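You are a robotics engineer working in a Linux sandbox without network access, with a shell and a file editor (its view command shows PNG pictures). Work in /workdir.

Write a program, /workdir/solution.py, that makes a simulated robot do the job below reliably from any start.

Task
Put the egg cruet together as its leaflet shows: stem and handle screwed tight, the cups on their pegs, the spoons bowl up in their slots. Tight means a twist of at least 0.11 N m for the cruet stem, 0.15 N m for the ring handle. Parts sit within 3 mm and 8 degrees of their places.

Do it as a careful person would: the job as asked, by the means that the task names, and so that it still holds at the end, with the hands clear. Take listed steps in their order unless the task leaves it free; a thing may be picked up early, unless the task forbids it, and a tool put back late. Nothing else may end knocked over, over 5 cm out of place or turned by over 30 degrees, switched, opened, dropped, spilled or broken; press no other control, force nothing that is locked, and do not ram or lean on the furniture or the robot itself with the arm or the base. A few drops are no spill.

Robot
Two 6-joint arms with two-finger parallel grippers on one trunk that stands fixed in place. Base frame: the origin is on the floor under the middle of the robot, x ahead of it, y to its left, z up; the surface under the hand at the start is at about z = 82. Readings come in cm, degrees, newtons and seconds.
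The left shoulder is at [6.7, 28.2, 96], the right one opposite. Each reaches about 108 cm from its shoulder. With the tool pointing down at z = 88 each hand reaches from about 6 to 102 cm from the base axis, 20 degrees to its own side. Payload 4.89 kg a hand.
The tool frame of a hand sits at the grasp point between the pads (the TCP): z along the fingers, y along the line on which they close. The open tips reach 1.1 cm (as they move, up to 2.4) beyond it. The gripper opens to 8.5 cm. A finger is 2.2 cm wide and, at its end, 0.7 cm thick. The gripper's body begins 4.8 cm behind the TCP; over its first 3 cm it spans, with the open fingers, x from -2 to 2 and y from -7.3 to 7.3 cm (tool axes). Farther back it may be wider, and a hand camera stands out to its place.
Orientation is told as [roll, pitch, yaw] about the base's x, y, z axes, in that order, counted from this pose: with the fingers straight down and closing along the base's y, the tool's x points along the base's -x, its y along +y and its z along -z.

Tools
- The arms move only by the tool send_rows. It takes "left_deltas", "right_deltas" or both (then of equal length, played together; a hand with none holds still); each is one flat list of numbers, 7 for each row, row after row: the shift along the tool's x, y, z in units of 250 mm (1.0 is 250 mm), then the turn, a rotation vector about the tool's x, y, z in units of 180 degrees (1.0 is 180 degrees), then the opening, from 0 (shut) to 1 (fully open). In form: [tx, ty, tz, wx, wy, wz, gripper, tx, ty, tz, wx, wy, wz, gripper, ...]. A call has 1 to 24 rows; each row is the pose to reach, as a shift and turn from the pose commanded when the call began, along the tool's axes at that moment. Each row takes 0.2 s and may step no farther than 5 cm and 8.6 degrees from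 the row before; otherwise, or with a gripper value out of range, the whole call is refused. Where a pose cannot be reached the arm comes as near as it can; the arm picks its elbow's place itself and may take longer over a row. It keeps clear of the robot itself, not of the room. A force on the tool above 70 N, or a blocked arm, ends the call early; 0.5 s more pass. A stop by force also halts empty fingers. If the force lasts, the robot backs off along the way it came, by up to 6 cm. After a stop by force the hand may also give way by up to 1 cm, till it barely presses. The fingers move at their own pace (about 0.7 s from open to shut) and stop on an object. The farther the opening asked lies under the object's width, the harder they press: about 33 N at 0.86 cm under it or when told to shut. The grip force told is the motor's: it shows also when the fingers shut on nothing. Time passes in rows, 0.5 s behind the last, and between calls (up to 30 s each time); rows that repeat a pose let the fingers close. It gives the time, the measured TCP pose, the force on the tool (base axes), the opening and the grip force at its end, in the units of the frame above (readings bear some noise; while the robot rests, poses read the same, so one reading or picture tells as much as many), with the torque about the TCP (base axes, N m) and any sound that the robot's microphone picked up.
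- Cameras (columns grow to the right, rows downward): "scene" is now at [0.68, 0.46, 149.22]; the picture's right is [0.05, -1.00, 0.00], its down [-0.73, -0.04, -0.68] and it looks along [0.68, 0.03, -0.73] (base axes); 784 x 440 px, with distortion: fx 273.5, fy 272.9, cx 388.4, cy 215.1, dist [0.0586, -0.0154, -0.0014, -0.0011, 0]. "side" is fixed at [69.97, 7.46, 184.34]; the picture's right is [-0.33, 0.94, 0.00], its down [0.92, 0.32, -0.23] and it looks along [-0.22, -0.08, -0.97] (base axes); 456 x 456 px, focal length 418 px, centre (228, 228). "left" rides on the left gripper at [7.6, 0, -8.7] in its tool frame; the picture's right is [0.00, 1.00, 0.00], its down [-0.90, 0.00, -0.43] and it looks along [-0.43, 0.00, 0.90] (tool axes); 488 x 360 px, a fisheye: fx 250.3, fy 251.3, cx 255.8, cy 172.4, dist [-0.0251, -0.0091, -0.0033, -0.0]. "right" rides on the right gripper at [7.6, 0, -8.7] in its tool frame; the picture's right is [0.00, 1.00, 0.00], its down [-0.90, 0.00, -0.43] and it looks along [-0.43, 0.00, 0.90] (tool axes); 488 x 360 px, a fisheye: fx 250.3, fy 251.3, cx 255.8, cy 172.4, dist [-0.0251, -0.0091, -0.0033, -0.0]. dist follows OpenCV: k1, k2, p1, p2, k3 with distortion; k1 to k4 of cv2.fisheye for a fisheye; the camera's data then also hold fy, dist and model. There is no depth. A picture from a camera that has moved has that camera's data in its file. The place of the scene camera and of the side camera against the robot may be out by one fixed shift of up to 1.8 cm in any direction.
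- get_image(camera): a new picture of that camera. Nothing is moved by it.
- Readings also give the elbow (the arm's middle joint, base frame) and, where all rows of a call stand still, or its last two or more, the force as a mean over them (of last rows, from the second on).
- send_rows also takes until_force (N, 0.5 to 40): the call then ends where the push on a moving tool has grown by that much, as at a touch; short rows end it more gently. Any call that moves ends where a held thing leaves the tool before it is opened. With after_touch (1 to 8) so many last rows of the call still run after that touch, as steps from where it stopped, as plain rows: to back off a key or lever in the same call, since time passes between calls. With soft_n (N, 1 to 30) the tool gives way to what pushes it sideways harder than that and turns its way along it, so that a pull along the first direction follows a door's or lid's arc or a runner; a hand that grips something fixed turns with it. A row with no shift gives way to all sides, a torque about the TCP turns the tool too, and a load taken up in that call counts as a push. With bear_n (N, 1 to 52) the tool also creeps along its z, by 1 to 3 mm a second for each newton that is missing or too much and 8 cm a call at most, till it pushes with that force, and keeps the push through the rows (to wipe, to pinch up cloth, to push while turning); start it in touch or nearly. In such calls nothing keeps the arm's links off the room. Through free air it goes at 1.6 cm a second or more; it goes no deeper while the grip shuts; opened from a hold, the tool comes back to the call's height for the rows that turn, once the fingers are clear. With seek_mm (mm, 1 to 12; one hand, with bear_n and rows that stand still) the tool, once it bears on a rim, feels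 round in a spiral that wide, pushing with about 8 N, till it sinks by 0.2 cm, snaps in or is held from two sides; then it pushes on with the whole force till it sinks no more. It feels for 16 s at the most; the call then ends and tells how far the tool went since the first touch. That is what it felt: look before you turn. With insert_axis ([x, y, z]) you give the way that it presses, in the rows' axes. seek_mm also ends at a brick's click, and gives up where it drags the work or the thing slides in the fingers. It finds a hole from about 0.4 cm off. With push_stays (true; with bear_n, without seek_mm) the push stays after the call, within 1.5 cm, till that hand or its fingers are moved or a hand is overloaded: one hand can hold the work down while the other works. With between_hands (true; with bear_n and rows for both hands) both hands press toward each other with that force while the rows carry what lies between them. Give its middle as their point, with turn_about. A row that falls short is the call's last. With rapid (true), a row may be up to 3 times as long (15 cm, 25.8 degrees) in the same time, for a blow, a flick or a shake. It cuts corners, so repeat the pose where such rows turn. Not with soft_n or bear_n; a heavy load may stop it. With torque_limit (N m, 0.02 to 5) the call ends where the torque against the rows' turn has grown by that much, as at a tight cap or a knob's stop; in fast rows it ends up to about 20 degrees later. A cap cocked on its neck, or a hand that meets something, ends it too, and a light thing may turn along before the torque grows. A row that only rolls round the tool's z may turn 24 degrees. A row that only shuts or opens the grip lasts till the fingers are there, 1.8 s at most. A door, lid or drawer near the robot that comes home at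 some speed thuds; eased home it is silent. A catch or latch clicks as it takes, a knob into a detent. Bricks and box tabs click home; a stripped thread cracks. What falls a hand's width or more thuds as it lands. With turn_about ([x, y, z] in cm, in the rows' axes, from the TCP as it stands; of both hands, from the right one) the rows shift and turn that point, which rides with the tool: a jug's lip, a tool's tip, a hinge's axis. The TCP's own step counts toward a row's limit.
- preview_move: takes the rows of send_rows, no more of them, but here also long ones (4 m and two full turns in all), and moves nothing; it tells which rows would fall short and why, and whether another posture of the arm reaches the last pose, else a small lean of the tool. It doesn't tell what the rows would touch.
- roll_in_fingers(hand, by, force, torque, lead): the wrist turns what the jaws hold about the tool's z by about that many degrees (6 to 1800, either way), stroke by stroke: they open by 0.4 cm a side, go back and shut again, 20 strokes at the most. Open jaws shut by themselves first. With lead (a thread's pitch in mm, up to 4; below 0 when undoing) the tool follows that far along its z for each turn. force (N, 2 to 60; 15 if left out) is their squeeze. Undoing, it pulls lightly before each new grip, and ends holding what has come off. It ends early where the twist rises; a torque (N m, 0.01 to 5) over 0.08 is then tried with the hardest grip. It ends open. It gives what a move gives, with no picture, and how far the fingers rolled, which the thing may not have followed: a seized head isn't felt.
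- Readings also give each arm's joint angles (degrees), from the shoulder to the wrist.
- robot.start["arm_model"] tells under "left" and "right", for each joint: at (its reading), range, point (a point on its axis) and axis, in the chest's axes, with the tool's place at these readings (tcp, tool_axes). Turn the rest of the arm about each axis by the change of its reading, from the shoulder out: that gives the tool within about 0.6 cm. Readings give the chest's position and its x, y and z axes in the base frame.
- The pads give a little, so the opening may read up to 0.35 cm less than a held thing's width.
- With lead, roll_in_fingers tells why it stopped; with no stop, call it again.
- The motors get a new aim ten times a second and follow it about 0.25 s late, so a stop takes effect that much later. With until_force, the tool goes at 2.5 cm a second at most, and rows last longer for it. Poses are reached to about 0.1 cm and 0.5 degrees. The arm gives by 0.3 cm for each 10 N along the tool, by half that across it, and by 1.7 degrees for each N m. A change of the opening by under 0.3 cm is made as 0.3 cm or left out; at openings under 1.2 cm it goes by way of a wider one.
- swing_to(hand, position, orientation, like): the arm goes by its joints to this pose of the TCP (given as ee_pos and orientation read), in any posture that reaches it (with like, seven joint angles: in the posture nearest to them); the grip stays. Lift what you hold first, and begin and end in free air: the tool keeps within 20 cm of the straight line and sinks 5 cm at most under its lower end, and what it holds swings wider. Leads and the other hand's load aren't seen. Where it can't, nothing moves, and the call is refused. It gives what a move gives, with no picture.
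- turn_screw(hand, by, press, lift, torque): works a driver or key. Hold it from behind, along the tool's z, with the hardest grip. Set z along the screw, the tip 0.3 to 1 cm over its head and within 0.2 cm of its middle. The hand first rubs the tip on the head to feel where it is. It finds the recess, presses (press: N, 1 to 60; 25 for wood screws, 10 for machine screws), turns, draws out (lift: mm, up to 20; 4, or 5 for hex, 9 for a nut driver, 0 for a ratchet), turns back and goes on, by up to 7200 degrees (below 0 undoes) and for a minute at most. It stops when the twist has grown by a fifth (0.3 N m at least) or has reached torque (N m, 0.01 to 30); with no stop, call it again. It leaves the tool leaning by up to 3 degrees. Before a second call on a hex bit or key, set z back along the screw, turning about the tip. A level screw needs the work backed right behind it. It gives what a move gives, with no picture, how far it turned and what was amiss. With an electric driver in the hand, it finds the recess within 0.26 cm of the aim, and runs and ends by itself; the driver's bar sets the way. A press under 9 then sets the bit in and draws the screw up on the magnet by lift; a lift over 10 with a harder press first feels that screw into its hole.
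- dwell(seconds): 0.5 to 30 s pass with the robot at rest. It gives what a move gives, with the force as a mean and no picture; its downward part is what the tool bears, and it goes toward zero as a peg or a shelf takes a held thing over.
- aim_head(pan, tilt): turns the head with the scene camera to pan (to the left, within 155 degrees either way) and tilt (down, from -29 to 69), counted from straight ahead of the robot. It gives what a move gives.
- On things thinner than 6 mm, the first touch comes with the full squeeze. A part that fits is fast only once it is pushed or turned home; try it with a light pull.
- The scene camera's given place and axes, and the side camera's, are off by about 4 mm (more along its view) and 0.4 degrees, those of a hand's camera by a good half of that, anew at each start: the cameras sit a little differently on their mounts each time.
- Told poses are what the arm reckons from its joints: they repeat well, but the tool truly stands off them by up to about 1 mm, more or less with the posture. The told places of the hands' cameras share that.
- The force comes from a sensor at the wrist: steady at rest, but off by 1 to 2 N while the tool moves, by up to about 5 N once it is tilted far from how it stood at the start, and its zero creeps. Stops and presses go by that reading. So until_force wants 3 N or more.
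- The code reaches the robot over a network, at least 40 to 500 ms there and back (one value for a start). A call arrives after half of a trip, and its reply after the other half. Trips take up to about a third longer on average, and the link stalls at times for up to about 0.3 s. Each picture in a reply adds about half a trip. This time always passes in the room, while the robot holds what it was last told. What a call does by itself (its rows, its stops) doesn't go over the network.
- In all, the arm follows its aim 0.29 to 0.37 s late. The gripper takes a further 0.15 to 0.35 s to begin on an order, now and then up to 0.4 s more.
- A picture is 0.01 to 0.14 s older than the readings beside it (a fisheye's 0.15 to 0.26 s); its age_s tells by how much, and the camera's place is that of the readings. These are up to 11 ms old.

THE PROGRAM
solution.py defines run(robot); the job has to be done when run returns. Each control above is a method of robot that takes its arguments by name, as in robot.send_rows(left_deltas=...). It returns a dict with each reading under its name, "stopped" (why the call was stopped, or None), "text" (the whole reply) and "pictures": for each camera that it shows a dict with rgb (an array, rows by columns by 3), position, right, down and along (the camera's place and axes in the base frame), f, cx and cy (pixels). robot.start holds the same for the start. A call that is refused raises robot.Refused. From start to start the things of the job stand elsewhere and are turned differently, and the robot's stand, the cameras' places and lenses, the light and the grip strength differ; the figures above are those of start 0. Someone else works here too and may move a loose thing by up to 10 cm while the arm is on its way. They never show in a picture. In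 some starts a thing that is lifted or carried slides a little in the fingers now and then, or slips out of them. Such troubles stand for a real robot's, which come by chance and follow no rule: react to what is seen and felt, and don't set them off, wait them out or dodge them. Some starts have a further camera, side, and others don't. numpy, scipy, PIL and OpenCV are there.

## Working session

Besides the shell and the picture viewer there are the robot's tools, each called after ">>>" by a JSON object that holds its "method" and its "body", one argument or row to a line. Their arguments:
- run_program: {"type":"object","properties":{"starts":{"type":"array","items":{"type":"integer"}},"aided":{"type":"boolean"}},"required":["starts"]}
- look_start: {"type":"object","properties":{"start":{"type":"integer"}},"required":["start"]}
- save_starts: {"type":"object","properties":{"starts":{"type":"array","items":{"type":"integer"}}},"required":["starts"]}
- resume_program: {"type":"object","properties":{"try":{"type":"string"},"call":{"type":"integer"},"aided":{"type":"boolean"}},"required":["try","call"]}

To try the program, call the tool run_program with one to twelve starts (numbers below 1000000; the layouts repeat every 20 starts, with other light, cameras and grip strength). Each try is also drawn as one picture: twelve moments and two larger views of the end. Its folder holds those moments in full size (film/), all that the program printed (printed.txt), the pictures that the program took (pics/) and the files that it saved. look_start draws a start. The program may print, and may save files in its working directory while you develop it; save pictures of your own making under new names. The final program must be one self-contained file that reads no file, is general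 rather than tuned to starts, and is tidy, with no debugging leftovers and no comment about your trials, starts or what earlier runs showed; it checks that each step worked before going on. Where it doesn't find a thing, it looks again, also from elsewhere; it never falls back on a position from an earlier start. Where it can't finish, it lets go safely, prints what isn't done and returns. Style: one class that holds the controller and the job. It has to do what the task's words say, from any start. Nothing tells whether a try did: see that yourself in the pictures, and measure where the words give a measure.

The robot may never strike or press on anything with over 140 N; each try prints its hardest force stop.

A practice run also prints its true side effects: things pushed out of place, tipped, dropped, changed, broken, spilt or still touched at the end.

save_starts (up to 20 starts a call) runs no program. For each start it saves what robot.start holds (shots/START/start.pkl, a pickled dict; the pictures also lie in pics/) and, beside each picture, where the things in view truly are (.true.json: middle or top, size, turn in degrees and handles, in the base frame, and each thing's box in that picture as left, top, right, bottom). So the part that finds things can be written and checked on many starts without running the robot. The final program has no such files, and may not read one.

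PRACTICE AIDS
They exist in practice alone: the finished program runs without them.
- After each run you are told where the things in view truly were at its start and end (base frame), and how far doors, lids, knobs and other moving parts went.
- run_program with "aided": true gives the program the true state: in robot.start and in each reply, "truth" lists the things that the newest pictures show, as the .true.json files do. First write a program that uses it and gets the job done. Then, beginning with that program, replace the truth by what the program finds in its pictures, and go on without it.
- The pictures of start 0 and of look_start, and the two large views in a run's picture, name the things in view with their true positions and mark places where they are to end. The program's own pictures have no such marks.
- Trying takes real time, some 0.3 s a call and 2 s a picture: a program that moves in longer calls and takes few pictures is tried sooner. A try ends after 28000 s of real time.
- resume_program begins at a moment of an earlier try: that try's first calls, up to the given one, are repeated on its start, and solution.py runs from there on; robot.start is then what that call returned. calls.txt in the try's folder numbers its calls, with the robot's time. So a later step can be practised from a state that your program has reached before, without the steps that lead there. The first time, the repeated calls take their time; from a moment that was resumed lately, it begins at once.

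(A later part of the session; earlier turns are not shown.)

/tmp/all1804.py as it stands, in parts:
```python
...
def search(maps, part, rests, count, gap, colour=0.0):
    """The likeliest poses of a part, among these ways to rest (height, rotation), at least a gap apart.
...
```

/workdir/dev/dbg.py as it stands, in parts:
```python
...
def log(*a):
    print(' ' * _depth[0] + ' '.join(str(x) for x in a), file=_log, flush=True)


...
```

>>> {"method": "run_program", "body": {
  "starts": [100,101,102,103,104,105,106,108,109,111],
  "aided": true
}}

```text
start 100: the program ran to its end; ended at 2714 s after 1199 calls; force stops 0; side effects: none; picture: runs/019_start100/film.png
truly, at the start (base frame, cm): plated egg cup middle [66.6, -19.1, 85.6], turned -89.0 degrees; plated egg cup middle [66.7, -26.7, 85.6], turned -89.0 degrees; plated egg cup middle [63.1, -40.5, 84.6], turned -68.0 degrees; plated egg cup middle [60.6, -19.2, 85.6], turned -89.0 degrees; plated egg cup middle [66.3, -32.8, 85.6], turned 174.0 degrees; plated egg cup middle [60.8, -34.4, 85.6], turned -89.0 degrees; slotted spoon plate middle [54.9, 15.3, 83.7], turned -84.0 degrees; gilt collar middle [57.9, 33.5, 83.6], turned 67.0 degrees; egg spoon middle [61.8, 34.3, 88.6], turned -84.0 degrees; egg spoon middle [62.2, 30.3, 88.6], turned -84.0 degrees; egg spoon middle [62.6, 26.4, 88.6], turned -84.0 degrees; egg spoon middle [63.0, 22.4, 88.6], turned -84.0 degrees; egg spoon middle [63.4, 18.4, 88.6], turned -84.0 degrees; egg spoon middle [63.8, 14.4, 88.6], turned -84.0 degrees; cruet stem middle [52.2, 34.4, 88.6], turned -84.0 degrees; ring handle middle [58.4, 24.6, 83.6], turned -85.0 degrees
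truly, at the end (base frame, cm): plated egg cup middle [55.5, 1.0, 86.0], turned -102.0 degrees; plated egg cup middle [55.6, -5.8, 86.0], turned -73.0 degrees; plated egg cup middle [61.3, 4.5, 86.0], turned -8.0 degrees; plated egg cup middle [67.3, 1.1, 86.0], turned 175.0 degrees; plated egg cup middle [61.6, -9.2, 86.0], turned 132.0 degrees; plated egg cup middle [67.5, -5.6, 86.0], turned -58.0 degrees; slotted spoon plate middle [61.5, -2.3, 92.9], turned -90.0 degrees; gilt collar middle [61.5, -2.3, 94.4], turned 68.0 degrees; egg spoon middle [61.8, 34.3, 88.6], turned -84.0 degrees; egg spoon middle [62.2, 30.3, 88.6], turned -84.0 degrees; egg spoon middle [63.0, 26.4, 88.8], turned -84.0 degrees; egg spoon middle [63.0, 22.4, 88.6], turned -84.0 degrees; egg spoon middle [63.4, 18.4, 88.6], turned -84.0 degrees; egg spoon middle [63.8, 14.4, 88.6], turned -84.0 degrees; cruet stem middle [61.5, -2.3, 90.4], turned -113.0 degrees; ring handle middle [61.5, 25.5, 83.6], turned -74.0 degrees
Setback: the cup is not where it was
Setback: the fingers missed the handle
Setback: the fingers missed the handle
Setback: no way to take the handle
Setback: no way to take the handle
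Setback: no way to take the handle
Setback: no way to take the handle
Setback: no way to take the handle
Setback: the handle is not where it was
Setback: a handle is not to be found
Setback: a handle is not to be found
Setback: the handle is not where it was
Not done: handle, spoon.
t=2714

start 101: the program ran to its end; ended at 2293 s after 1215 calls; force stops 0; side effects: none; picture: runs/019_start101/film.png
truly, at the start (base frame, cm): plated egg cup middle [71.9, -38.7, 85.6], turned 90.0 degrees; plated egg cup middle [69.5, -45.7, 85.6], turned -91.0 degrees; plated egg cup middle [68.6, -59.6, 84.6], turned 158.0 degrees; plated egg cup middle [56.3, -42.3, 83.9], turned -96.0 degrees; plated egg cup middle [61.4, -59.7, 84.6], turned 118.0 degrees; plated egg cup middle [57.2, -49.3, 83.9], turned 93.0 degrees; slotted spoon plate middle [57.1, -2.6, 83.7], turned -81.0 degrees; gilt collar middle [63.0, 14.3, 83.6], turned 90.0 degrees; egg spoon middle [68.8, 15.4, 88.6], turned -94.0 degrees; egg spoon middle [68.5, 11.4, 88.6], turned -94.0 degrees; egg spoon middle [68.2, 7.4, 88.6], turned -94.0 degrees; egg spoon middle [67.9, 3.4, 88.6], turned -94.0 degrees; egg spoon middle [67.7, -0.6, 88.6], turned -94.0 degrees; egg spoon middle [67.4, -4.5, 88.6], turned -94.0 degrees; cruet stem middle [59.3, 17.1, 88.6], turned -94.0 degrees; ring handle middle [60.3, 10.2, 83.6], turned -17.0 degrees
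truly, at the end (base frame, cm): plated egg cup middle [59.3, -24.3, 86.0], turned 89.0 degrees; plated egg cup middle [59.4, -17.5, 86.0], turned -121.0 degrees; plated egg cup middle [65.1, -27.9, 86.0], turned 127.0 degrees; plated egg cup middle [71.0, -24.6, 86.0], turned 174.0 degrees; plated egg cup middle [65.5, -14.3, 86.0], turned -171.0 degrees; plated egg cup middle [71.3, -17.8, 86.0], turned -8.0 degrees; slotted spoon plate middle [65.2, -21.1, 92.9], turned -152.0 degrees; gilt collar middle [65.3, -21.1, 94.4], turned 89.0 degrees; egg spoon middle [67.1, -24.4, 91.0], turned 28.0 degrees; egg spoon middle [68.9, -21.2, 91.0], turned 88.0 degrees; egg spoon middle [61.5, -20.9, 91.0], turned -93.0 degrees; egg spoon middle [67.2, -17.8, 91.0], turned 149.0 degrees; egg spoon middle [63.3, -24.2, 91.0], turned -31.0 degrees; egg spoon middle [62.7, -20.6, 83.6], turned -19.0 degrees; cruet stem middle [65.2, -21.1, 90.4], turned -124.0 degrees; ring handle middle [65.2, -21.1, 98.0], turned -2.0 degrees
Setback: the spoon does not go onto its seat
Setback: the fingers missed the spoon
Setback: stopped in row 6 (right hand): the held thing left the tool; the commanded pose is now the measured one
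Setback: the right hand fell short
Setback: the spoon is not where it was
Setback: the spoon is not where it was
Setback: the fingers missed the spoon
Setback: the spoon is not where it was
Setback: no way to take the spoon
Setback: no way to take the spoon
Setback: no way to take the spoon
Setback: no way to take the spoon
Not done: spoon.
t=2293

start 102: the program ran to its end; ended at 770 s after 425 calls; force stops 0; side effects: none; picture: runs/019_start102/film.png
truly, at the start (base frame, cm): plated egg cup middle [73.7, -29.7, 85.6], turned -86.0 degrees; plated egg cup middle [74.3, -37.3, 85.6], turned -86.0 degrees; plated egg cup middle [68.4, -52.2, 84.6], turned -164.0 degrees; plated egg cup middle [67.8, -30.2, 85.6], turned -86.0 degrees; plated egg cup middle [67.5, -38.1, 85.6], turned 87.0 degrees; plated egg cup middle [62.5, -47.6, 83.9], turned -56.0 degrees; slotted spoon plate middle [61.7, 3.5, 83.7], turned 177.0 degrees; gilt collar middle [59.8, 18.9, 83.6], turned 143.0 degrees; egg spoon middle [66.5, 23.7, 88.6], turned -82.0 degrees; egg spoon middle [67.1, 19.7, 88.6], turned -82.0 degrees; egg spoon middle [67.6, 15.8, 88.6], turned -82.0 degrees; egg spoon middle [68.1, 11.8, 88.6], turned -82.0 degrees; egg spoon middle [68.7, 7.8, 88.6], turned -82.0 degrees; egg spoon middle [69.2, 3.9, 88.6], turned -82.0 degrees; cruet stem middle [57.0, 23.4, 88.6], turned -82.0 degrees; ring handle middle [58.4, 13.0, 85.8], turned -82.0 degrees
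truly, at the end (base frame, cm): plated egg cup middle [62.1, -17.0, 86.0], turned -111.0 degrees; plated egg cup middle [68.3, -20.0, 86.0], turned -126.0 degrees; plated egg cup middle [73.9, -16.2, 86.0], turned -143.0 degrees; plated egg cup middle [61.6, -10.3, 86.0], turned -79.0 degrees; plated egg cup middle [67.3, -6.4, 86.0], turned 152.0 degrees; plated egg cup middle [73.4, -9.4, 86.0], turned -74.0 degrees; slotted spoon plate middle [67.7, -13.2, 92.9], turned 155.0 degrees; gilt collar middle [67.8, -13.2, 94.4], turned 161.0 degrees; egg spoon middle [71.4, -12.8, 91.0], turned 95.0 degrees; egg spoon middle [66.1, -16.6, 91.0], turned -26.0 degrees; egg spoon middle [69.9, -16.3, 91.0], turned 35.0 degrees; egg spoon middle [65.5, -10.0, 91.0], turned -145.0 degrees; egg spoon middle [69.4, -9.7, 91.0], turned 155.0 degrees; egg spoon middle [63.9, -13.4, 91.0], turned -85.0 degrees; cruet stem middle [67.7, -13.2, 90.4], turned -109.0 degrees; ring handle middle [67.7, -13.2, 98.0], turned -80.0 degrees
The cruet is put together.
t=770

start 103: the program ran to its end; ended at 989 s after 503 calls; force stops 0; side effects: none; picture: runs/019_start103/film.png
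truly, at the start (base frame, cm): plated egg cup middle [70.0, -44.9, 83.9], turned -71.0 degrees; plated egg cup middle [64.2, -50.6, 85.6], turned -94.0 degrees; plated egg cup middle [58.0, -56.9, 85.6], turned -60.0 degrees; plated egg cup middle [53.2, -44.2, 83.9], turned -76.0 degrees; plated egg cup middle [58.3, -50.2, 85.6], turned -94.0 degrees; plated egg cup middle [56.0, -64.7, 84.6], turned 158.0 degrees; slotted spoon plate middle [57.0, -8.4, 83.7], turned -153.0 degrees; gilt collar middle [63.1, 1.1, 83.6], turned -121.0 degrees; egg spoon middle [69.9, 9.3, 88.6], turned -96.0 degrees; egg spoon middle [69.4, 5.3, 88.6], turned -96.0 degrees; egg spoon middle [69.0, 1.4, 88.6], turned -96.0 degrees; egg spoon middle [68.5, -2.6, 88.6], turned -96.0 degrees; egg spoon middle [68.1, -6.6, 88.6], turned -96.0 degrees; egg spoon middle [67.7, -10.6, 88.6], turned -96.0 degrees; cruet stem middle [60.5, 11.3, 88.6], turned -96.0 degrees; ring handle middle [61.0, 5.3, 83.6], turned 5.0 degrees
truly, at the end (base frame, cm): plated egg cup middle [69.1, -24.4, 86.0], turned -38.0 degrees; plated egg cup middle [57.4, -23.1, 86.0], turned -129.0 degrees; plated egg cup middle [62.1, -33.9, 86.0], turned -83.0 degrees; plated egg cup middle [68.3, -31.1, 86.0], turned -82.0 degrees; plated egg cup middle [56.6, -29.9, 86.0], turned -55.0 degrees; plated egg cup middle [63.6, -20.4, 86.0], turned -117.0 degrees; slotted spoon plate middle [62.8, -27.1, 92.9], turned 144.0 degrees; gilt collar middle [62.8, -27.1, 94.4], turned -78.0 degrees; egg spoon middle [66.5, -27.4, 91.0], turned 84.0 degrees; egg spoon middle [65.1, -23.9, 91.0], turned 144.0 degrees; egg spoon middle [64.4, -30.6, 91.0], turned 24.0 degrees; egg spoon middle [59.1, -26.6, 91.0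], turned -96.0 degrees; egg spoon middle [61.2, -23.5, 91.0], turned -156.0 degrees; egg spoon middle [60.6, -30.3, 91.0], turned -36.0 degrees; cruet stem middle [62.8, -27.1, 90.4], turned -118.0 degrees; ring handle middle [62.8, -27.1, 98.0], turned -9.0 degrees
The cruet is put together.
t=989

start 104: the program ran to its end; ended at 1034 s after 537 calls; force stops 0; side effects: none; picture: runs/019_start104/film.png
truly, at the start (base frame, cm): plated egg cup middle [67.9, -28.3, 85.6], turned -97.0 degrees; plated egg cup middle [59.6, -41.6, 85.6], turned 20.0 degrees; plated egg cup middle [66.1, -43.4, 85.6], turned -97.0 degrees; plated egg cup middle [62.0, -27.6, 85.6], turned -97.0 degrees; plated egg cup middle [63.8, -35.3, 85.6], turned -156.0 degrees; plated egg cup middle [64.6, -48.9, 84.6], turned 85.0 degrees; slotted spoon plate middle [59.7, 11.3, 83.7], turned 155.0 degrees; gilt collar middle [68.6, 14.7, 83.6], turned -5.0 degrees; egg spoon middle [72.6, 25.4, 88.6], turned -97.0 degrees; egg spoon middle [72.1, 21.4, 88.6], turned -97.0 degrees; egg spoon middle [71.6, 17.5, 88.6], turned -97.0 degrees; egg spoon middle [71.1, 13.5, 88.6], turned -97.0 degrees; egg spoon middle [70.7, 9.5, 88.6], turned -97.0 degrees; egg spoon middle [70.2, 5.6, 88.6], turned -97.0 degrees; cruet stem middle [63.3, 27.5, 88.6], turned -97.0 degrees; ring handle middle [68.7, 26.5, 83.6], turned 15.0 degrees
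truly, at the end (base frame, cm): plated egg cup middle [64.3, -17.7, 86.0], turned -150.0 degrees; plated egg cup middle [59.7, -6.9, 86.0], turned -16.0 degrees; plated egg cup middle [66.0, -4.1, 86.0], turned -89.0 degrees; plated egg cup middle [58.9, -13.6, 86.0], turned -60.0 degrees; plated egg cup middle [70.6, -15.0, 86.0], turned -163.0 degrees; plated egg cup middle [71.4, -8.3, 86.0], turned 93.0 degrees; slotted spoon plate middle [65.1, -10.9, 92.9], turned 143.0 degrees; gilt collar middle [65.2, -11.0, 94.4], turned -10.0 degrees; egg spoon middle [68.8, -11.4, 91.0], turned 83.0 degrees; egg spoon middle [67.5, -7.9, 91.0], turned 143.0 degrees; egg spoon middle [62.9, -14.0, 91.0], turned -37.0 degrees; egg spoon middle [61.3, -10.4, 91.0], turned -97.0 degrees; egg spoon middle [66.6, -14.4, 91.0], turned 23.0 degrees; egg spoon middle [63.7, -7.4, 91.0], turned -157.0 degrees; cruet stem middle [65.1, -10.9, 90.4], turned -138.0 degrees; ring handle middle [65.1, -10.9, 98.0], turned 32.0 degrees
Setback: stopped in row 1 (left hand): the held thing left the tool; the commanded pose is now the measured one
Setback: the handle is not where it was
The cruet is put together.
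t=1034

start 105: the program ran to its end; ended at 5543 s after 2864 calls; force stops 0; side effects: none; picture: runs/019_start105/film.png
truly, at the start (base frame, cm): plated egg cup middle [65.0, -24.5, 85.6], turned -83.0 degrees; plated egg cup middle [65.9, -32.1, 85.6], turned -83.0 degrees; plated egg cup middle [66.9, -39.6, 85.6], turned -83.0 degrees; plated egg cup middle [59.0, -25.3, 85.6], turned -83.0 degrees; plated egg cup middle [60.0, -32.8, 85.6], turned -83.0 degrees; plated egg cup middle [60.9, -40.4, 85.6], turned -83.0 degrees; slotted spoon plate middle [54.0, 11.4, 83.7], turned -87.0 degrees; gilt collar middle [58.8, 23.9, 83.6], turned -113.0 degrees; egg spoon middle [61.9, 30.0, 88.6], turned -87.0 degrees; egg spoon middle [62.1, 26.1, 88.6], turned -87.0 degrees; egg spoon middle [62.3, 22.1, 88.6], turned -87.0 degrees; egg spoon middle [62.5, 18.1, 88.6], turned -87.0 degrees; egg spoon middle [62.7, 14.1, 88.6], turned -87.0 degrees; egg spoon middle [62.9, 10.1, 88.6], turned -87.0 degrees; cruet stem middle [52.3, 30.6, 88.6], turned -87.0 degrees; ring handle middle [50.9, 22.0, 83.8], turned 60.0 degrees
truly, at the end (base frame, cm): plated egg cup middle [55.0, -10.8, 86.0], turned -35.0 degrees; plated egg cup middle [54.7, -4.0, 86.0], turned -95.0 degrees; plated egg cup middle [60.3, -0.3, 86.0], turned -25.0 degrees; plated egg cup middle [61.0, -13.9, 86.0], turned -96.0 degrees; plated egg cup middle [66.8, -10.2, 86.0], turned -50.0 degrees; plated egg cup middle [66.4, -3.4, 86.0], turned -70.0 degrees; slotted spoon plate middle [60.8, -7.1, 92.9], turned -90.0 degrees; gilt collar middle [60.7, -7.0, 94.4], turned -106.0 degrees; egg spoon middle [62.6, -3.8, 91.0], turned 153.0 degrees; egg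 spoon middle [64.5, -7.1, 91.0], turned 93.0 degrees; egg spoon middle [58.9, -10.5, 91.0], turned -27.0 degrees; egg spoon middle [56.9, -7.0, 91.0], turned -87.0 degrees; egg spoon middle [62.6, -10.4, 91.0], turned 33.0 degrees; egg spoon middle [58.9, -3.7, 91.0], turned -147.0 degrees; cruet stem middle [60.7, -7.1, 90.4], turned -114.0 degrees; ring handle middle [60.7, -7.1, 98.0], turned 52.0 degrees
Setback: the fingers missed the handle
Setback: the spoon is not where it was
Setback: a spoon is not to be found
Setback: a spoon is not to be found
Setback: a spoon is not to be found
Setback: a spoon is not to be found
Setback: a spoon is not to be found
Setback: the spoon is not where it was
Setback: a spoon is not to be found
Setback: a spoon is not to be found
Setback: a spoon is not to be found
Setback: a spoon is not to be found
Not done: spoon.
t=5543

start 106: the program ran to its end; ended at 3545 s after 1678 calls; force stops 0; side effects: none; picture: runs/019_start106/film.png
truly, at the start (base frame, cm): plated egg cup middle [69.3, -24.0, 85.6], turned -89.0 degrees; plated egg cup middle [64.6, -46.0, 84.6], turned -171.0 degrees; plated egg cup middle [69.4, -39.2, 85.6], turned -89.0 degrees; plated egg cup middle [63.3, -24.1, 85.6], turned -89.0 degrees; plated egg cup middle [61.5, -29.9, 85.6], turned -178.0 degrees; plated egg cup middle [57.0, -43.2, 83.9], turned 105.0 degrees; slotted spoon plate middle [55.3, 12.1, 83.7], turned 30.0 degrees; gilt collar middle [56.5, 25.6, 83.6], turned -89.0 degrees; egg spoon middle [67.0, 29.9, 88.6], turned -89.0 degrees; egg spoon middle [67.0, 25.9, 88.6], turned -89.0 degrees; egg spoon middle [67.0, 21.9, 88.6], turned -89.0 degrees; egg spoon middle [67.1, 17.9, 88.6], turned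 -89.0 degrees; egg spoon middle [67.1, 13.9, 88.6], turned -89.0 degrees; egg spoon middle [67.1, 9.9, 88.6], turned -89.0 degrees; cruet stem middle [57.4, 30.8, 88.6], turned -89.0 degrees; ring handle middle [62.7, 24.3, 83.6], turned -55.0 degrees
truly, at the end (base frame, cm): plated egg cup middle [58.6, -10.7, 86.0], turned -75.0 degrees; plated egg cup middle [64.4, -0.4, 86.0], turned -110.0 degrees; plated egg cup middle [70.3, -10.6, 86.0], turned -73.0 degrees; plated egg cup middle [64.5, -14.1, 86.0], turned -180.0 degrees; plated egg cup middle [58.5, -3.9, 86.0], turned 137.0 degrees; plated egg cup middle [70.3, -3.9, 86.0], turned 60.0 degrees; slotted spoon plate middle [64.4, -7.3, 92.9], turned 31.0 degrees; gilt collar middle [64.3, -7.3, 94.4], turned -74.0 degrees; egg spoon middle [66.3, -3.9, 91.0], turned 151.0 degrees; egg spoon middle [68.2, -7.3, 91.0], turned 91.0 degrees; egg spoon middle [62.6, -10.6, 91.0], turned -30.0 degrees; egg spoon middle [60.6, -7.4, 91.0], turned -89.0 degrees; egg spoon middle [66.4, -10.7, 91.0], turned 30.0 degrees; egg spoon middle [43.8, 0.5, 82.2], turned -67.0 degrees; cruet stem middle [64.4, -7.3, 90.4], turned -119.0 degrees; ring handle middle [64.4, -7.3, 98.0], turned 37.0 degrees
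Setback: the spoon is not where it was
Setback: the spoon is not where it was
Setback: the spoon is not where it was
Setback: a spoon is not to be found
Setback: no way to take the spoon
Setback: no way to take the spoon
Setback: no way to take the spoon
Setback: the spoon is not where it was
Setback: the spoon is not where it was
Setback: a spoon is not to be found
Setback: the spoon does not go onto its seat
Setback: the fingers met something at the spoon
Not done: spoon.
t=3545

start 108: the program ran to its end; ended at 1128 s after 559 calls; force stops 0; side effects: none; picture: runs/019_start108/film.png
truly, at the start (base frame, cm): plated egg cup middle [65.9, -26.2, 85.6], turned -88.0 degrees; plated egg cup middle [66.2, -33.8, 85.6], turned -88.0 degrees; plated egg cup middle [63.7, -47.6, 83.9], turned -178.0 degrees; plated egg cup middle [59.9, -26.4, 85.6], turned -88.0 degrees; plated egg cup middle [60.1, -47.4, 84.6], turned -164.0 degrees; plated egg cup middle [60.5, -41.6, 85.6], turned -88.0 degrees; slotted spoon plate middle [53.3, 9.4, 83.7], turned -88.0 degrees; gilt collar middle [53.3, 24.4, 83.6], turned 77.0 degrees; egg spoon middle [61.4, 27.9, 88.6], turned -88.0 degrees; egg spoon middle [61.5, 23.9, 88.6], turned -88.0 degrees; egg spoon middle [61.7, 20.0, 88.6], turned -88.0 degrees; egg spoon middle [61.9, 16.0, 88.6], turned -88.0 degrees; egg spoon middle [62.0, 12.0, 88.6], turned -88.0 degrees; egg spoon middle [62.2, 8.0, 88.6], turned -88.0 degrees; cruet stem middle [51.8, 28.5, 88.6], turned -88.0 degrees; ring handle middle [52.0, 19.8, 83.8], turned -1.0 degrees
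truly, at the end (base frame, cm): plated egg cup middle [54.7, -13.1, 86.0], turned -70.0 degrees; plated egg cup middle [54.4, -6.3, 86.0], turned -130.0 degrees; plated egg cup middle [66.2, -5.9, 86.0], turned -71.0 degrees; plated egg cup middle [60.7, -16.3, 86.0], turned -130.0 degrees; plated egg cup middle [66.4, -12.7, 86.0], turned -162.0 degrees; plated egg cup middle [60.1, -2.6, 86.0], turned 19.0 degrees; slotted spoon plate middle [60.4, -9.5, 92.9], turned -147.0 degrees; gilt collar middle [60.4, -9.5, 94.4], turned 49.0 degrees; egg spoon middle [64.1, -9.4, 91.0], turned 93.0 degrees; egg spoon middle [62.5, -12.6, 91.0], turned 32.0 degrees; egg spoon middle [62.1, -6.0, 91.0], turned 153.0 degrees; egg spoon middle [56.6, -9.6, 91.0], turned -87.0 degrees; egg spoon middle [58.3, -6.2, 91.0], turned -147.0 degrees; egg spoon middle [58.8, -12.9, 91.0], turned -28.0 degrees; cruet stem middle [60.4, -9.5, 90.4], turned -116.0 degrees; ring handle middle [60.4, -9.5, 98.0], turned -173.0 degrees
Setback: stopped in row 1 (right hand): the held thing left the tool; the commanded pose is now the measured one
Setback: the handle is not where it was
Setback: the fingers met something at the handle
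Setback: the fingers missed the handle
The cruet is put together.
t=1128

start 109: the program ran to its end; ended at 991 s after 521 calls; force stops 0; side effects: none; picture: runs/019_start109/film.png
truly, at the start (base frame, cm): plated egg cup middle [71.3, -21.7, 85.6], turned -83.0 degrees; plated egg cup middle [72.2, -29.3, 85.6], turned -83.0 degrees; plated egg cup middle [60.5, -31.2, 83.9], turned 96.0 degrees; plated egg cup middle [65.4, -22.4, 85.6], turned -83.0 degrees; plated egg cup middle [70.0, -44.2, 84.6], turned -45.0 degrees; plated egg cup middle [71.4, -36.5, 85.6], turned -10.0 degrees; slotted spoon plate middle [56.7, 12.5, 83.7], turned -83.0 degrees; gilt collar middle [59.3, 24.5, 83.6], turned -70.0 degrees; egg spoon middle [63.3, 31.6, 88.6], turned -83.0 degrees; egg spoon middle [63.7, 27.6, 88.6], turned -83.0 degrees; egg spoon middle [64.2, 23.7, 88.6], turned -83.0 degrees; egg spoon middle [64.7, 19.7, 88.6], turned -83.0 degrees; egg spoon middle [65.1, 15.7, 88.6], turned -83.0 degrees; egg spoon middle [65.6, 11.8, 88.6], turned -83.0 degrees; cruet stem middle [53.7, 31.5, 88.6], turned -83.0 degrees; ring handle middle [54.9, 21.1, 85.8], turned -83.0 degrees
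truly, at the end (base frame, cm): plated egg cup middle [59.2, -9.6, 86.0], turned -60.0 degrees; plated egg cup middle [58.5, -2.8, 86.0], turned -148.0 degrees; plated egg cup middle [70.2, -1.8, 86.0], turned 77.0 degrees; plated egg cup middle [65.3, -12.4, 86.0], turned -122.0 degrees; plated egg cup middle [70.8, -8.5, 86.0], turned -30.0 degrees; plated egg cup middle [64.0, 1.1, 86.0], turned 42.0 degrees; slotted spoon plate middle [64.6, -5.6, 92.9], turned -85.0 degrees; gilt collar middle [64.6, -5.7, 94.4], turned -67.0 degrees; egg spoon middle [66.3, -2.3, 91.0], turned 156.0 degrees; egg spoon middle [68.4, -5.3, 91.0], turned 96.0 degrees; egg spoon middle [62.9, -9.0, 91.0], turned -24.0 degrees; egg spoon middle [60.9, -5.8, 91.0], turned -84.0 degrees; egg spoon middle [66.7, -8.8, 91.0], turned 35.0 degrees; egg spoon middle [62.4, -2.5, 91.0], turned -145.0 degrees; cruet stem middle [64.7, -5.7, 90.4], turned -108.0 degrees; ring handle middle [64.7, -5.7, 98.0], turned -133.0 degrees
Setback: no way to take the handle
The cruet is put together.
t=991

start 111: the program ran to its end; ended at 1688 s after 938 calls; force stops 0; side effects: none; picture: runs/019_start111/film.png
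truly, at the start (base frame, cm): plated egg cup middle [72.6, -24.3, 84.8], turned -31.0 degrees; plated egg cup middle [67.3, -31.5, 85.6], turned -87.0 degrees; plated egg cup middle [68.2, -37.5, 85.6], turned -174.0 degrees; plated egg cup middle [55.6, -24.6, 83.9], turned -89.0 degrees; plated egg cup middle [60.7, -45.8, 84.6], turned -2.0 degrees; plated egg cup middle [68.3, -45.4, 84.6], turned -159.0 degrees; slotted spoon plate middle [52.3, 11.0, 83.7], turned -87.0 degrees; gilt collar middle [57.3, 26.7, 83.6], turned 47.0 degrees; egg spoon middle [60.2, 29.6, 88.6], turned -87.0 degrees; egg spoon middle [60.4, 25.7, 88.6], turned -87.0 degrees; egg spoon middle [60.6, 21.7, 88.6], turned -87.0 degrees; egg spoon middle [60.8, 17.7, 88.6], turned -87.0 degrees; egg spoon middle [61.0, 13.7, 88.6], turned -87.0 degrees; egg spoon middle [61.2, 9.7, 88.6], turned -87.0 degrees; cruet stem middle [50.6, 30.2, 88.6], turned -87.0 degrees; ring handle middle [51.2, 19.7, 85.8], turned -87.0 degrees
truly, at the end (base frame, cm): plated egg cup middle [67.2, -10.6, 86.0], turned 1.0 degrees; plated egg cup middle [55.5, -11.0, 86.0], turned -23.0 degrees; plated egg cup middle [61.5, -14.2, 86.0], turned 142.0 degrees; plated egg cup middle [67.1, -3.8, 86.0], turned -81.0 degrees; plated egg cup middle [61.0, -0.6, 86.0], turned 59.0 degrees; plated egg cup middle [55.3, -4.2, 86.0], turned 158.0 degrees; slotted spoon plate middle [61.2, -7.4, 92.9], turned -26.0 degrees; gilt collar middle [61.2, -7.5, 94.4], turned 100.0 degrees; egg spoon middle [44.1, 1.8, 82.2], turned -56.0 degrees; egg spoon middle [41.7, -16.0, 82.2], turned 90.0 degrees; egg spoon middle [59.6, -10.8, 91.0], turned -29.0 degrees; egg spoon middle [63.0, -4.0, 91.0], turned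 153.0 degrees; egg spoon middle [63.5, -10.6, 91.0], turned 33.0 degrees; egg spoon middle [57.5, -7.6, 91.0], turned -86.0 degrees; cruet stem middle [61.2, -7.4, 90.4], turned -115.0 degrees; ring handle middle [61.2, -7.4, 98.0], turned -93.0 degrees
Setback: the spoon is not where it was
Setback: the spoon is not where it was
Setback: the spoon does not go onto its seat
Setback: the spoon does not go onto its seat
Setback: the fingers missed the spoon
Setback: the spoon does not go onto its seat
Setback: the fingers missed the spoon
Setback: the fingers met something at the spoon
Setback: the fingers missed the spoon
Setback: the fingers met something at the spoon
Setback: the left hand fell short
Setback: the fingers missed the spoon
Not done: spoon.
t=1688
```

```bash
cd /workdir; for r in 100 101 104 105 106 108 109 111; do echo == $r; grep -n -E '!! (advance|carry|rake|hunt|fetch)' runs/019_start$r/log.txt | grep fetch | head -5 | cut -c1-110; done; dev/L 019_100 0 900 '> (carry|rake|hunt|screw|inspect)|!! fetch|base moved' 130
```

```text
== 100
218:  !! fetch Setback the cup is not where it was
538:  !! fetch Setback the fingers missed the handle
594:  !! fetch Setback the fingers missed the handle
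642:  !! fetch Setback no way to take the handle
715:  !! fetch Setback no way to take the handle
== 101
856:  !! fetch Setback the spoon does not go onto its seat
1234:  !! fetch Setback the fingers missed the spoon
1330:  !! fetch Setback stopped in row 6 (right hand): the held thing left the tool; the commanded pose is now
1420:  !! fetch Setback the right hand fell short
1542:  !! fetch Setback the spoon is not where it was
== 104
507:  !! fetch Setback stopped in row 1 (left hand): the held thing left the tool; the commanded pose is now t
525:  !! fetch Setback the handle is not where it was
== 105
443:  !! fetch Setback the fingers missed the handle
824:  !! fetch Setback the spoon is not where it was
1254:  !! fetch Setback a spoon is not to be found
1587:  !! fetch Setback a spoon is not to be found
1935:  !! fetch Setback a spoon is not to be found
== 106
1000:  !! fetch Setback the spoon is not where it was
1054:  !! fetch Setback the spoon is not where it was
1232:  !! fetch Setback the spoon is not where it was
1598:  !! fetch Setback a spoon is not to be found
1720:  !! fetch Setback no way to take the spoon
== 108
485:  !! fetch Setback stopped in row 1 (right hand): the held thing left the tool; the commanded pose is now 
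503:  !! fetch Setback the handle is not where it was
573:  !! fetch Setback the fingers met something at the handle
614:  !! fetch Setback the fingers missed the handle
== 109
512:  !! fetch Setback no way to take the handle
== 111
929:  !! fetch Setback the spoon is not where it was
963:  !! fetch Setback the spoon is not where it was
1240:  !! fetch Setback the spoon does not go onto its seat
1595:  !! fetch Setback the spoon does not go onto its seat
1662:  !! fetch Setback the fingers missed the spoon
> carry t=87 {hand=left part=stem@<[52.21 34.34 82.92] x[1. 0 0.]>
> screw t=114 stem@<[61.46 -2.34 84.9] x[0.87 -0.49 0.]>
> inspect t=208
. base moved [-0.01 0.02 0.] turned 0.1 None
> carry t=216 {hand=left part=cup@<[66.65 -19.16 82.8] x[1. 0 0.]>
> carry t=240 {hand=right part=cup@<[60.6 -19.24 82.76] x[1. 0 0.]>
!! fetch Setback the cup is not where it was
> carry t=254 {hand=right part=cup@<[66.75 -26.74 82.93] x[1. 0 0.]>
> carry t=277 {hand=right part=cup@<[66.33 -32.76 82.96] x[1. 0 0.]>
> carry t=300 {hand=right part=cup@<[60.73 -34.36 83.1] x[1. 0 0.]>
> carry t=326 {hand=right part=cup@<[63.08 -40.52 82.01] x[1. 0 0.]>
> hunt t=355 cup
> carry t=411 {hand=right part=cup@<[59.92 -22.57 84.48] z[-0.99 0.12 -0.05] x[-0.12 -0.99 -0.]>
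> carry t=440 {hand=right part=cup@<[41.47 -2.63 82.] x[-0.5 -0.87 0.]>
> carry t=464 {hand=right part=plate@<[54.87 15.34 82.84] x[1. 0.1 0.]>
> carry t=487 {hand=left part=collar@<[57.74 33.5 82.86] x[1. 0 0.]>
> carry t=518 {hand=left part=handle@<[61.2 24.87 83.97] z[-0.99 -0.09 -0.09] x[0.09 -1. 0.]>
!! fetch Setback the fingers missed the handle
> hunt t=534 handle
> carry t=586 {hand=right part=handle@<[63.11 25.52 83.93] z[-0.98 -0.17 -0.09] x[0.16 -0.98 0.09]>
!! fetch Setback the fingers missed the handle
> hunt t=609 handle
> rake t=650 handle@<[69.33 19.16 83.21] z[0.09 0.99 -0.12] x[-0.99 0.08 -0.1]>
!! fetch Setback no way to take the handle
> hunt t=673 handle
> rake t=751 handle@<[69.16 28.3 84.09] z[0 -1. -0.07] x[1. -0.01 0.04]>
!! fetch Setback no way to take the handle
> hunt t=774 handle
```

```bash
cd /workdir; for r in 100 101 102 103 104 105 106 108 109 111; do echo $r $(stat -c %y runs/019_start$r/v001.pkl | cut -c12-19) $(stat -c %y runs/019_start$r/log.txt | cut -c12-19) $(ls runs/019_start$r/v*.pkl | wc -l); done; dev/L 019_100 490 612 '^(> (carry|take|approach|examine|survey)|\. (t=|TRUE|like|found|next)|!!)' 170 | tail -75
```

```text
100 21:16:40 22:49:13 524
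101 21:16:41 22:42:43 424
102 21:17:19 21:48:35 102
103 21:16:40 21:55:22 130
104 21:15:50 21:56:02 134
105 21:15:51 00:11:55 1280
106 21:15:51 23:14:48 671
108 21:15:51 21:59:36 148
109 21:17:21 21:57:37 127
111 21:16:41 22:35:55 237
. t=492.4 r n=20 [41.87 -60.01 112.01] [0.3 -0.1 -0.2] F [0.2 -0.2 -0.7] Tz 0.0 w 3.92
. t=495.5 l n=11 [56.09 29.69 99.29] [0.4 0.1 70.2] F [-0.1 0.9 -0.7] Tz -0.02 w 8.53
. t=499.6 l n=16 [56.56 33.51 88.15] [0.0 -9.7 0.4] F [-0.1 0.9 -0.1] Tz -0.02 w 3.49
. likeness 0.64 last 0.77
. TRUE confirm collar true-model [0.1 0 -0.05] tilt 0/0 yaw 67.0/0
. t=501.6 l n=6 {until_force: 5} [57.09 33.5 85.64] [0.0 -9.7 0.4] F [0.3 0.5 0.2] Tz 0.02 w 3.49
. t=503.1 l n=1 [57.1 33.5 85.65] [0.0 -9.7 0.3] F [0.3 0.4 0.1] Tz 0.02 w 2.04
. t=504.4 l n=3 [57.05 33.49 87.82] [0.0 -9.7 0.4] F [0.3 1.2 -0.8] Tz -0.04 w 2.04
. t=508.4 l n=16 [60.65 -2.34 100.86] [0.2 -9.4 1.5] F [-0.1 0.8 -1.0] Tz -0.02 w 2.04
. TRUE hold0 collar true-model [0.06 0.01 -0.06] tilt 0/0 yaw 68.0/1
. t=509.8 l n=3 [60.67 -2.34 99.16] [0.2 -9.4 1.5] F [0.1 0.8 -0.8] Tz -0.01 w 2.04
. t=511.7 l n=5 [60.77 -2.33 99.18] [0.3 -9.4 1.5] F [0.2 0.9 -0.5] Tz -0.02 w 2.04
. t=515.1 l n=15 {until_force: 4} [60.76 -2.33 96.45] [0.3 -9.4 1.5] F [0.2 1.1 0.4] Tz 0.0 w 2.04 STOP14 force
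. t=516.4 l n=1 [60.76 -2.33 96.45] [0.2 -9.4 1.5] F [0.5 1.1 0.1] Tz 0.0 w 3.51
. t=517.6 l n=3 [60.34 -2.32 99.1] [0.2 -9.4 1.5] F [0.3 0.7 -0.8] Tz 0.0 w 3.51
. TRUE shown collar true-model [0.05 0.01 0.] tilt 0/0 yaw 68.0/1
> carry t=518 {hand=left part=handle@<[61.2 24.87 83.97] z[-0.99 -0.09 -0.09] x[0.09 -1. 0.]>
> take t=518 {hand=left part=handle@<[61.2 24.87 83.97] z[-0.99 -0.09 -0.09] x[0.09 -1. 0.]>
> approach t=518 left handle@<[61.2 24.87 83.97] z[-0.99 -0.09 -0.09] x[0.09 -1. 0.]>
. t=521.0 l n=10 [55.45 28.15 99.35] [-0.1 0.1 -64.6] F [0.6 0.2 -0.7] Tz -0.01 w 8.53
. t=524.3 l n=12 [54.71 24.36 88.15] [-0.1 -34.8 5.4] F [0.8 0.4 1.4] Tz 0.01 w 5.52
. likeness 0.67 last 0.81
. TRUE confirm handle true-model [0.04 -0.03 -0.04] tilt 98/98 yaw -85.0/-85
. t=526.6 l n=7 {until_force: 5} [56.48 24.52 85.55] [0.1 -37.5 5.2] F [0.1 0.7 1.7] Tz -0.03 w 5.52
. t=528.8 l n=1 [56.5 24.47 85.66] [0.0 -37.9 5.3] F [-0.7 0.5 3.8] Tz -0.03 w 0.0
. t=530.5 l n=1 [56.47 24.48 85.53] [0.0 -37.9 5.3] F [-0.3 0.5 1.5] Tz -0.04 w 5.52
. t=531.8 l n=3 [54.68 24.31 87.95] [0.0 -37.9 5.3] F [0.0 0.1 0.9] Tz 0.01 w 5.52
!! take Setback the fingers missed the handle
!! carry Setback the fingers missed the handle
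!! fetch Setback the fingers missed the handle
. t=534.5 l n=6 {until_force: 10} [51.54 24.08 91.98] [0.0 -37.9 5.3] F [0.3 0.9 1.0] Tz -0.05 w 5.52
> survey t=534 [[58.36 24.63 84.]] 27 [handle]
. t=537.4 l n=11 [55.8 27.91 99.7] [-0.2 -0.1 -54.5] F [0.0 0.6 -1.0] Tz -0.01 w 8.53
. t=540.1 l n=9 [54.1 24.6 99.69] [0.1 0.1 0.4] F [0.5 1.0 -1.0] Tz -0.01 w 8.53
. t=542.7 l n=9 [55.84 21.35 99.74] [0.4 0.0 55.6] F [-0.8 0.6 -0.6] Tz -0.01 w 8.53
. next handle 0.43 off 11.97 <[60.85 36.81 83.14] x[0.47 0.88 0.]>
> examine t=543 handle [[60.35 25.05 83.56],[60.35 25.05 83.56],[60.85 36.81 86.01],[69.83 25.4 83.4],[60.67 25.09 82.93],[69.39 25.36 83.49],..11]
. t=551.9 l n=16 [57.79 28.33 99.28] [-0.4 0.0 -54.6] F [0.5 0.5 -0.9] Tz -0.01 w 8.53
. t=554.5 l n=9 [57.79 25.08 95.66] [0.0 0.4 0.2] F [-0.3 1.2 -0.9] Tz 0.0 w 8.53
. t=557.2 l n=9 [57.88 21.79 99.26] [0.1 0.1 55.5] F [1.0 0.6 -1.4] Tz -0.01 w 8.53
. next handle 0.40 off 2.51 <[59.14 24.81 83.12] x[-0.05 1. 0.]>
. next handle 0.58 off 0.09 <[63.11 25.52 83.93] z[-0.98 -0.17 -0.09] x[0.16 -0.98 0.09]>
. t=566.2 l n=19 [60.15 37.27 94.47] [-0.3 0.1 -54.5] F [0.3 0.8 -0.9] Tz 0.01 w 8.53
. t=568.9 l n=9 [58.24 36.87 98.09] [0.0 0.4 0.3] F [0.6 1.0 -1.5] Tz -0.01 w 8.53
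. t=571.5 l n=9 [59.2 34.95 98.14] [0.3 0.2 55.3] F [0.0 0.9 -1.1] Tz -0.01 w 8.53
. next handle 0.58 off 0.09 <[63.11 25.52 83.93] z[-0.98 -0.17 -0.09] x[0.16 -0.98 0.09]>
. next handle 0.58 off 0.09 <[63.11 25.52 83.93] z[-0.98 -0.17 -0.09] x[0.16 -0.98 0.09]>
. t=580.4 l n=16 [67.3 28.8 99.05] [0.1 0.2 -54.6] F [0.2 0.9 -1.0] Tz 0.01 w 8.53
. t=583.0 l n=9 [67.3 25.47 95.41] [0.1 0.3 0.3] F [0.5 0.9 -0.9] Tz 0.03 w 8.53
. t=585.8 l n=9 [67.33 22.19 99.05] [0.3 0.1 55.4] F [0.4 0.7 -1.0] Tz 0.01 w 8.53
. next handle 0.58 off 0.09 <[63.11 25.52 83.93] z[-0.98 -0.17 -0.09] x[0.16 -0.98 0.09]>
. next handle 0.58 off 0.09 <[63.11 25.52 83.93] z[-0.98 -0.17 -0.09] x[0.16 -0.98 0.09]>
. found 0.58 off 0.09 handle@<[63.11 25.52 83.93] z[-0.98 -0.17 -0.09] x[0.16 -0.98 0.09]>
. next handle 0.54 off 7.45 <[70.28 27.39 84.07] z[-1. -0.04 -0.07] x[0.08 -0.66 -0.74]>
> carry t=586 {hand=right part=handle@<[63.11 25.52 83.93] z[-0.98 -0.17 -0.09] x[0.16 -0.98 0.09]>
> take t=586 {hand=right part=handle@<[63.11 25.52 83.93] z[-0.98 -0.17 -0.09] x[0.16 -0.98 0.09]>
> approach t=586 right handle@<[63.11 25.52 83.93] z[-0.98 -0.17 -0.09] x[0.16 -0.98 0.09]>
. t=593.9 l n=12 [41.57 59.87 112.07] [0.1 0.3 0.2] F [0.8 0.4 -1.5] Tz 0.0 w 8.53
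. t=598.8 r n=21 [57.18 24.54 88.36] [0.0 -35.2 9.3] F [-3.9 -0.2 -1.6] Tz -0.06 w 5.52
. likeness 0.65 last 0.65
. TRUE confirm handle true-model [0.49 0.12 -0.09] tilt 98/97 yaw -80.0/-83
. t=601.0 r n=7 {until_force: 5} [58.49 24.85 85.85] [0.3 -37.5 7.6] F [-3.9 0.3 -1.6] Tz -0.09 w 5.52
. t=602.9 r n=1 [58.43 24.73 86.13] [-0.1 -37.7 7.8] F [-5.6 -1.1 3.9] Tz -0.1 w 0.0
. t=605.0 r n=1 [58.42 24.71 86.13] [-0.1 -37.6 7.8] F [-4.0 0.4 -0.6] Tz -0.12 w 5.56
. t=606.4 r n=3 [56.62 24.53 88.3] [-0.1 -37.6 7.8] F [-3.5 0.7 -1.2] Tz -0.13 w 5.56
!! take Setback the fingers missed the handle
!! carry Setback the fingers missed the handle
!! fetch Setback the fingers missed the handle
. t=609.0 r n=6 {until_force: 10} [53.62 24.08 92.27] [-0.1 -37.6 7.8] F [-3.6 0.3 -1.8] Tz -0.1 w 5.56
> survey t=609 [[59.81 24.98 84.]] 27 [handle]
```

```bash
cd /workdir; for r in 019_start101 019_start103 019_start104 019_start105 019_start106 019_start108; do echo == $r; python3 - <<E
import re
L=open('runs/$r/log.txt').read().split('\n')
on=False
for i,l in enumerate(L):
    s=l.strip()
    if s.startswith('> rake'): print(s[:120])
    if s.startswith('> take') and 'handle@' in s:
        m=re.search(r't=(\d+).*hand=(\w+).*height=(\S+).*spin=(\S+) lean=(\S+).*slant=([\d.]+)',s); print('TAKE',m.groups()); on=True
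    elif on and ('TRUE confirm' in s): print('   ',re.sub(r'\s+',' ',s)); k=i
    elif on and s.startswith('. t=') and 'n=1 ' in s: print('   ',re.sub(r'\s+',' ',s)[:130]); on=False
    elif on and s.startswith('!!'): on=False; print('   ',s[:80])
E
done
```

```text
== 019_start101
TAKE ('465', 'left', '3.80', '270', '40', '55.15')
    . TRUE confirm handle true-model [ 0.03 -0.07 -0.09] tilt 98/95 yaw -17.0/-19
    . t=480.6 l n=1 [59.66, 8.33, 85.48] [0.1, 55.3, -108.8] F [2.4, 5.0, 0.9] Tz 0.18 w 3.92
TAKE ('493', 'right', '4.80', '0', '0', '0.00')
    . TRUE confirm handle true-model [ 0.04 -0.04 0.03] tilt 0/0 yaw 48.0/47
    . t=507.6 r n=1 [45.28, -4.7, 87.69] [0.3, 0.2, 47.6] F [-0.3, -0.3, 0.2] Tz 0.02 w 0.71
> rake t=949 spoon@<[47.87 -9.32 83.11] z[-0.5   0.86 -0.04] x[-0.67 -0.36  0.65]>
> rake t=1102 spoon@<[ 50.63 -10.19  81.88] z[-0.64  0.77  0.01] x[-0.5  -0.43  0.75]>
> rake t=1555 spoon@<[62.66  2.23 82.96] z[-0.16 -0.99 -0.01] x[ 0.99 -0.16 -0.04]>
> rake t=1643 spoon@<[ 56.18 -21.19  83.48] z[ 0.89  0.45 -0.  ] x[-0.45  0.89  0.08]>
> rake t=1742 spoon@<[ 56.14 -21.26  83.63] z[0.88 0.47 0.  ] x[-0.47  0.88 -0.07]>
> rake t=1998 spoon@<[ 56.16 -21.19  83.27] z[ 0.9   0.43 -0.01] x[-0.43  0.89 -0.14]>
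> rake t=2257 spoon@<[ 57.44 -23.15  83.62] z[0.74 0.68 0.  ] x[-0.67  0.73 -0.11]>
== 019_start103
> rake t=419 cup@<[ 74.06 -43.36  84.53] z[-0.71 -0.7   0.07] x[ 0.7  -0.71 -0.  ]>
TAKE ('585', 'right', '3.80', '90', '-110', '13.48')
    . TRUE confirm handle true-model [-0. -0.03 -0.11] tilt 98/99 yaw 5.0/3
    . t=599.5 r n=1 [60.82, 4.81, 85.48] [-0.1, 10.7, 93.5] F [-0.1, 0.1, 0.1] Tz 0.02 w 3.97
TAKE ('611', 'right', '3.80', '90', '-60', '37.00')
    . TRUE confirm handle true-model [-0.14 0.09 -0.08] tilt 98/98 yaw -61.0/-61
    . t=622.7 r n=1 [43.16, -10.1, 84.52] [0.3, -38.2, 30.7] F [-0.2, 0.1, -0.3] Tz 0.05 w 3.92
TAKE ('635', 'right', '4.80', '0', '0', '0.00')
    . TRUE confirm handle true-model [-0.06 0.04 0.03] tilt 0/0 yaw 12.0/11
    . t=645.5 r n=1 [44.57, -9.27, 87.53] [0.0, 0.1, 11.6] F [0.1, 0.1, -0.1] Tz 0.01 w 0.72
== 019_start104
> rake t=438 handle@<[67.52 29.19 84.11] z[ 0.36 -0.92 -0.16] x[ 0.93  0.37 -0.05]>
> rake t=474 handle@<[66.39 26.4  83.97] z[-0.13 -0.99 -0.11] x[ 0.99 -0.13  0.04]>
TAKE ('512', 'left', '3.80', '90', '-60', '36.11')
    . TRUE confirm handle true-model [-0.03 -0.03 -0.03] tilt 98/98 yaw -36.0/-36
    . t=527.4 l n=1 [61.36, 20.82, 85.68] [0.0, -37.7, 54.0] F [-0.5, 0.1, 0.2] Tz -0.03 w 0.77 STOP stopped in row 1 (left hand): the
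TAKE ('532', 'right', '3.80', '90', '-60', '37.63')
    !! approach Setback the handle is not where it was
TAKE ('575', 'left', '3.80', '270', '40', '57.80')
    . TRUE confirm handle true-model [ 0.08 -0.09 -0.06] tilt 98/97 yaw -14.0/-15
    . t=592.9 l n=1 [59.99, 21.14, 85.21] [-0.2, 56.5, -104.3] F [0.6, -0.1, -2.2] Tz 0.05 w 3.92
TAKE ('605', 'left', '3.80', '270', '0', '0.00')
    . TRUE confirm handle true-model [-0.02 0.02 0.03] tilt 0/0 yaw 45.0/44
    . t=617.3 l n=1 [46.31, -0.68, 87.01] [-0.1, 0.1, -45.8] F [-0.3, 0.3, -0.4] Tz 0.03 w 3.92
== 019_start105
TAKE ('418', 'right', '3.80', '90', '-80', '7.08')
    . TRUE confirm handle true-model [ 0.29 -0.13 -0.24] tilt 90/86 yaw 60.0/59
    . t=434.3 r n=1 [51.51, 21.55, 85.48] [0.0, -6.0, 150.6] F [0.4, -0.6, 3.5] Tz 0.02 w 0.77
TAKE ('468', 'left', '3.80', '270', '100', '2.37')
    . TRUE confirm handle true-model [ 0.24 0.04 -0.1 ] tilt 98/97 yaw 54.0/51
    . t=487.1 l n=1 [50.0, 19.7, 85.17] [0.1, -2.3, -39.7] F [-1.8, 1.6, 9.3] Tz 0.06 w 3.92
TAKE ('496', 'left', '3.80', '270', '40', '57.00')
    . TRUE confirm handle true-model [ 0.04 -0.13 0.01] tilt 98/97 yaw 36.0/34
    . t=508.8 l n=1 [41.05, -1.74, 84.2] [-0.3, 57.3, -57.1] F [-1.5, -1.2, 2.4] Tz -0.22 w 3.92
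TAKE ('521', 'left', '3.80', '270', '0', '0.00')
    . TRUE confirm handle true-model [0.05 0.02 0.03] tilt 0/0 yaw 43.0/44
    . t=532.2 l n=1 [39.77, -0.03, 87.01] [-0.1, 0.2, -45.9] F [-0.2, 0.1, 3.5] Tz 0.01 w 3.92
> rake t=2482 spoon@<[57.14 15.87 82.55] z[-0.05 -1.    0.03] x[ 0.97 -0.06 -0.26]>
> rake t=3520 spoon@<[64.65 21.62 82.07] z[ 0.14 -0.99  0.04] x[0.83 0.14 0.54]>
== 019_start106
TAKE ('530', 'left', '3.80', '270', '40', '57.01')
    . TRUE confirm handle true-model [-0.13 -0.08 -0.06] tilt 98/96 yaw -55.0/-54
    . t=548.4 l n=1 [61.25, 23.17, 85.05] [0.5, 56.8, -143.5] F [0.4, 1.9, 4.4] Tz -0.15 w 3.95
TAKE ('562', 'left', '3.80', '270', '0', '0.00')
    . TRUE confirm handle true-model [-0.02 -0.05 0.03] tilt 0/0 yaw 48.0/48
    . t=574.8 l n=1 [44.19, 0.25, 87.04] [-0.1, -0.2, -41.8] F [-0.2, 0.8, 2.9] Tz 0.03 w 3.92
> rake t=1000 spoon@<[62.26 16.11 82.42] z[-0.15 -0.99  0.04] x[ 0.95 -0.16 -0.26]>
> rake t=1089 spoon@<[69.54 21.3  82.33] z[ 0.09 -1.    0.03] x[0.98 0.09 0.15]>
> rake t=1158 spoon@<[69.5  21.3  82.42] z[ 0.11 -0.99  0.01] x[0.95 0.1  0.29]>
> rake t=1418 spoon@<[64.24 16.36 82.97] z[ 0.19 -0.98 -0.  ] x[ 0.98  0.19 -0.1 ]>
> rake t=2149 spoon@<[74.75 35.99 82.82] z[-0.91 -0.41  0.02] x[ 0.39 -0.86  0.34]>
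> rake t=2217 spoon@<[71.54 39.94 82.99] z[-0.56 -0.83 -0.  ] x[ 0.77 -0.52  0.37]>
> rake t=2298 spoon@<[75.44 32.53 83.07] z[-1.   -0.01 -0.  ] x[ 0.01 -1.   -0.02]>
> rake t=2430 spoon@<[71.29 21.55 82.14] z[-0.1   0.99  0.02] x[-0.99 -0.1  -0.1 ]>
> rake t=2637 spoon@<[71.25 21.33 82.25] z[-0.08 -1.    0.02] x[ 0.98 -0.07  0.17]>
== 019_start108
TAKE ('499', 'right', '3.80', '90', '-50', '40.00')
    . TRUE confirm handle true-model [ 0.03 0.02 -0.24] tilt 98/92 yaw -3.0/-5
    . t=511.7 r n=1 [52.15, 17.9, 85.76] [-0.4, -42.8, 86.3] F [0.7, 0.5, -0.6] Tz 0.1 w 0.76 STOP stopped in row 1 (right hand): the 
TAKE ('516', 'left', '3.80', '270', '40', '52.49')
    !! approach Setback the handle is not where it was
> rake t=555 handle@<[50.99 23.65 83.9 ] z[-0.28 -0.95 -0.11] x[ 0.96 -0.27 -0.1 ]>
TAKE ('594', 'left', '3.80', '90', '-70', '33.71')
    . TRUE confirm handle true-model [-0. 0. 0.31] tilt 106/104 yaw -56.0/-56
    !! approach Setback the fingers met something at the handle
TAKE ('637', 'left', '3.80', '270', '40', '56.81')
    . TRUE confirm handle true-model [-0.07 -0.07 -0.47] tilt 110/101 yaw -57.0/-53
    . t=655.1 l n=1 [45.42, 21.94, 85.13] [0.2, 60.7, -143.7] F [1.3, -1.6, 6.0] Tz 0.13 w 0.92
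TAKE ('686', 'right', '3.80', '90', '-60', '39.59')
    . TRUE confirm handle true-model [0.06 0.01 0.26] tilt 111/103 yaw -73.0/-75
    . t=707.4 r n=1 [44.67, 23.57, 84.54] [0.1, -43.7, 16.2] F [-1.2, 0.5, -0.4] Tz -0.04 w 3.92
TAKE ('721', 'right', '4.80', '180', '0', '0.00')
    . TRUE confirm handle true-model [-0.02 0.1 0.03] tilt 0/0 yaw -147.0/-146
    . t=731.9 r n=1 [40.52, -2.78, 87.54] [0.2, -0.2, 34.1] F [0.2, -0.1, -0.3] Tz 0.0 w 0.72
```

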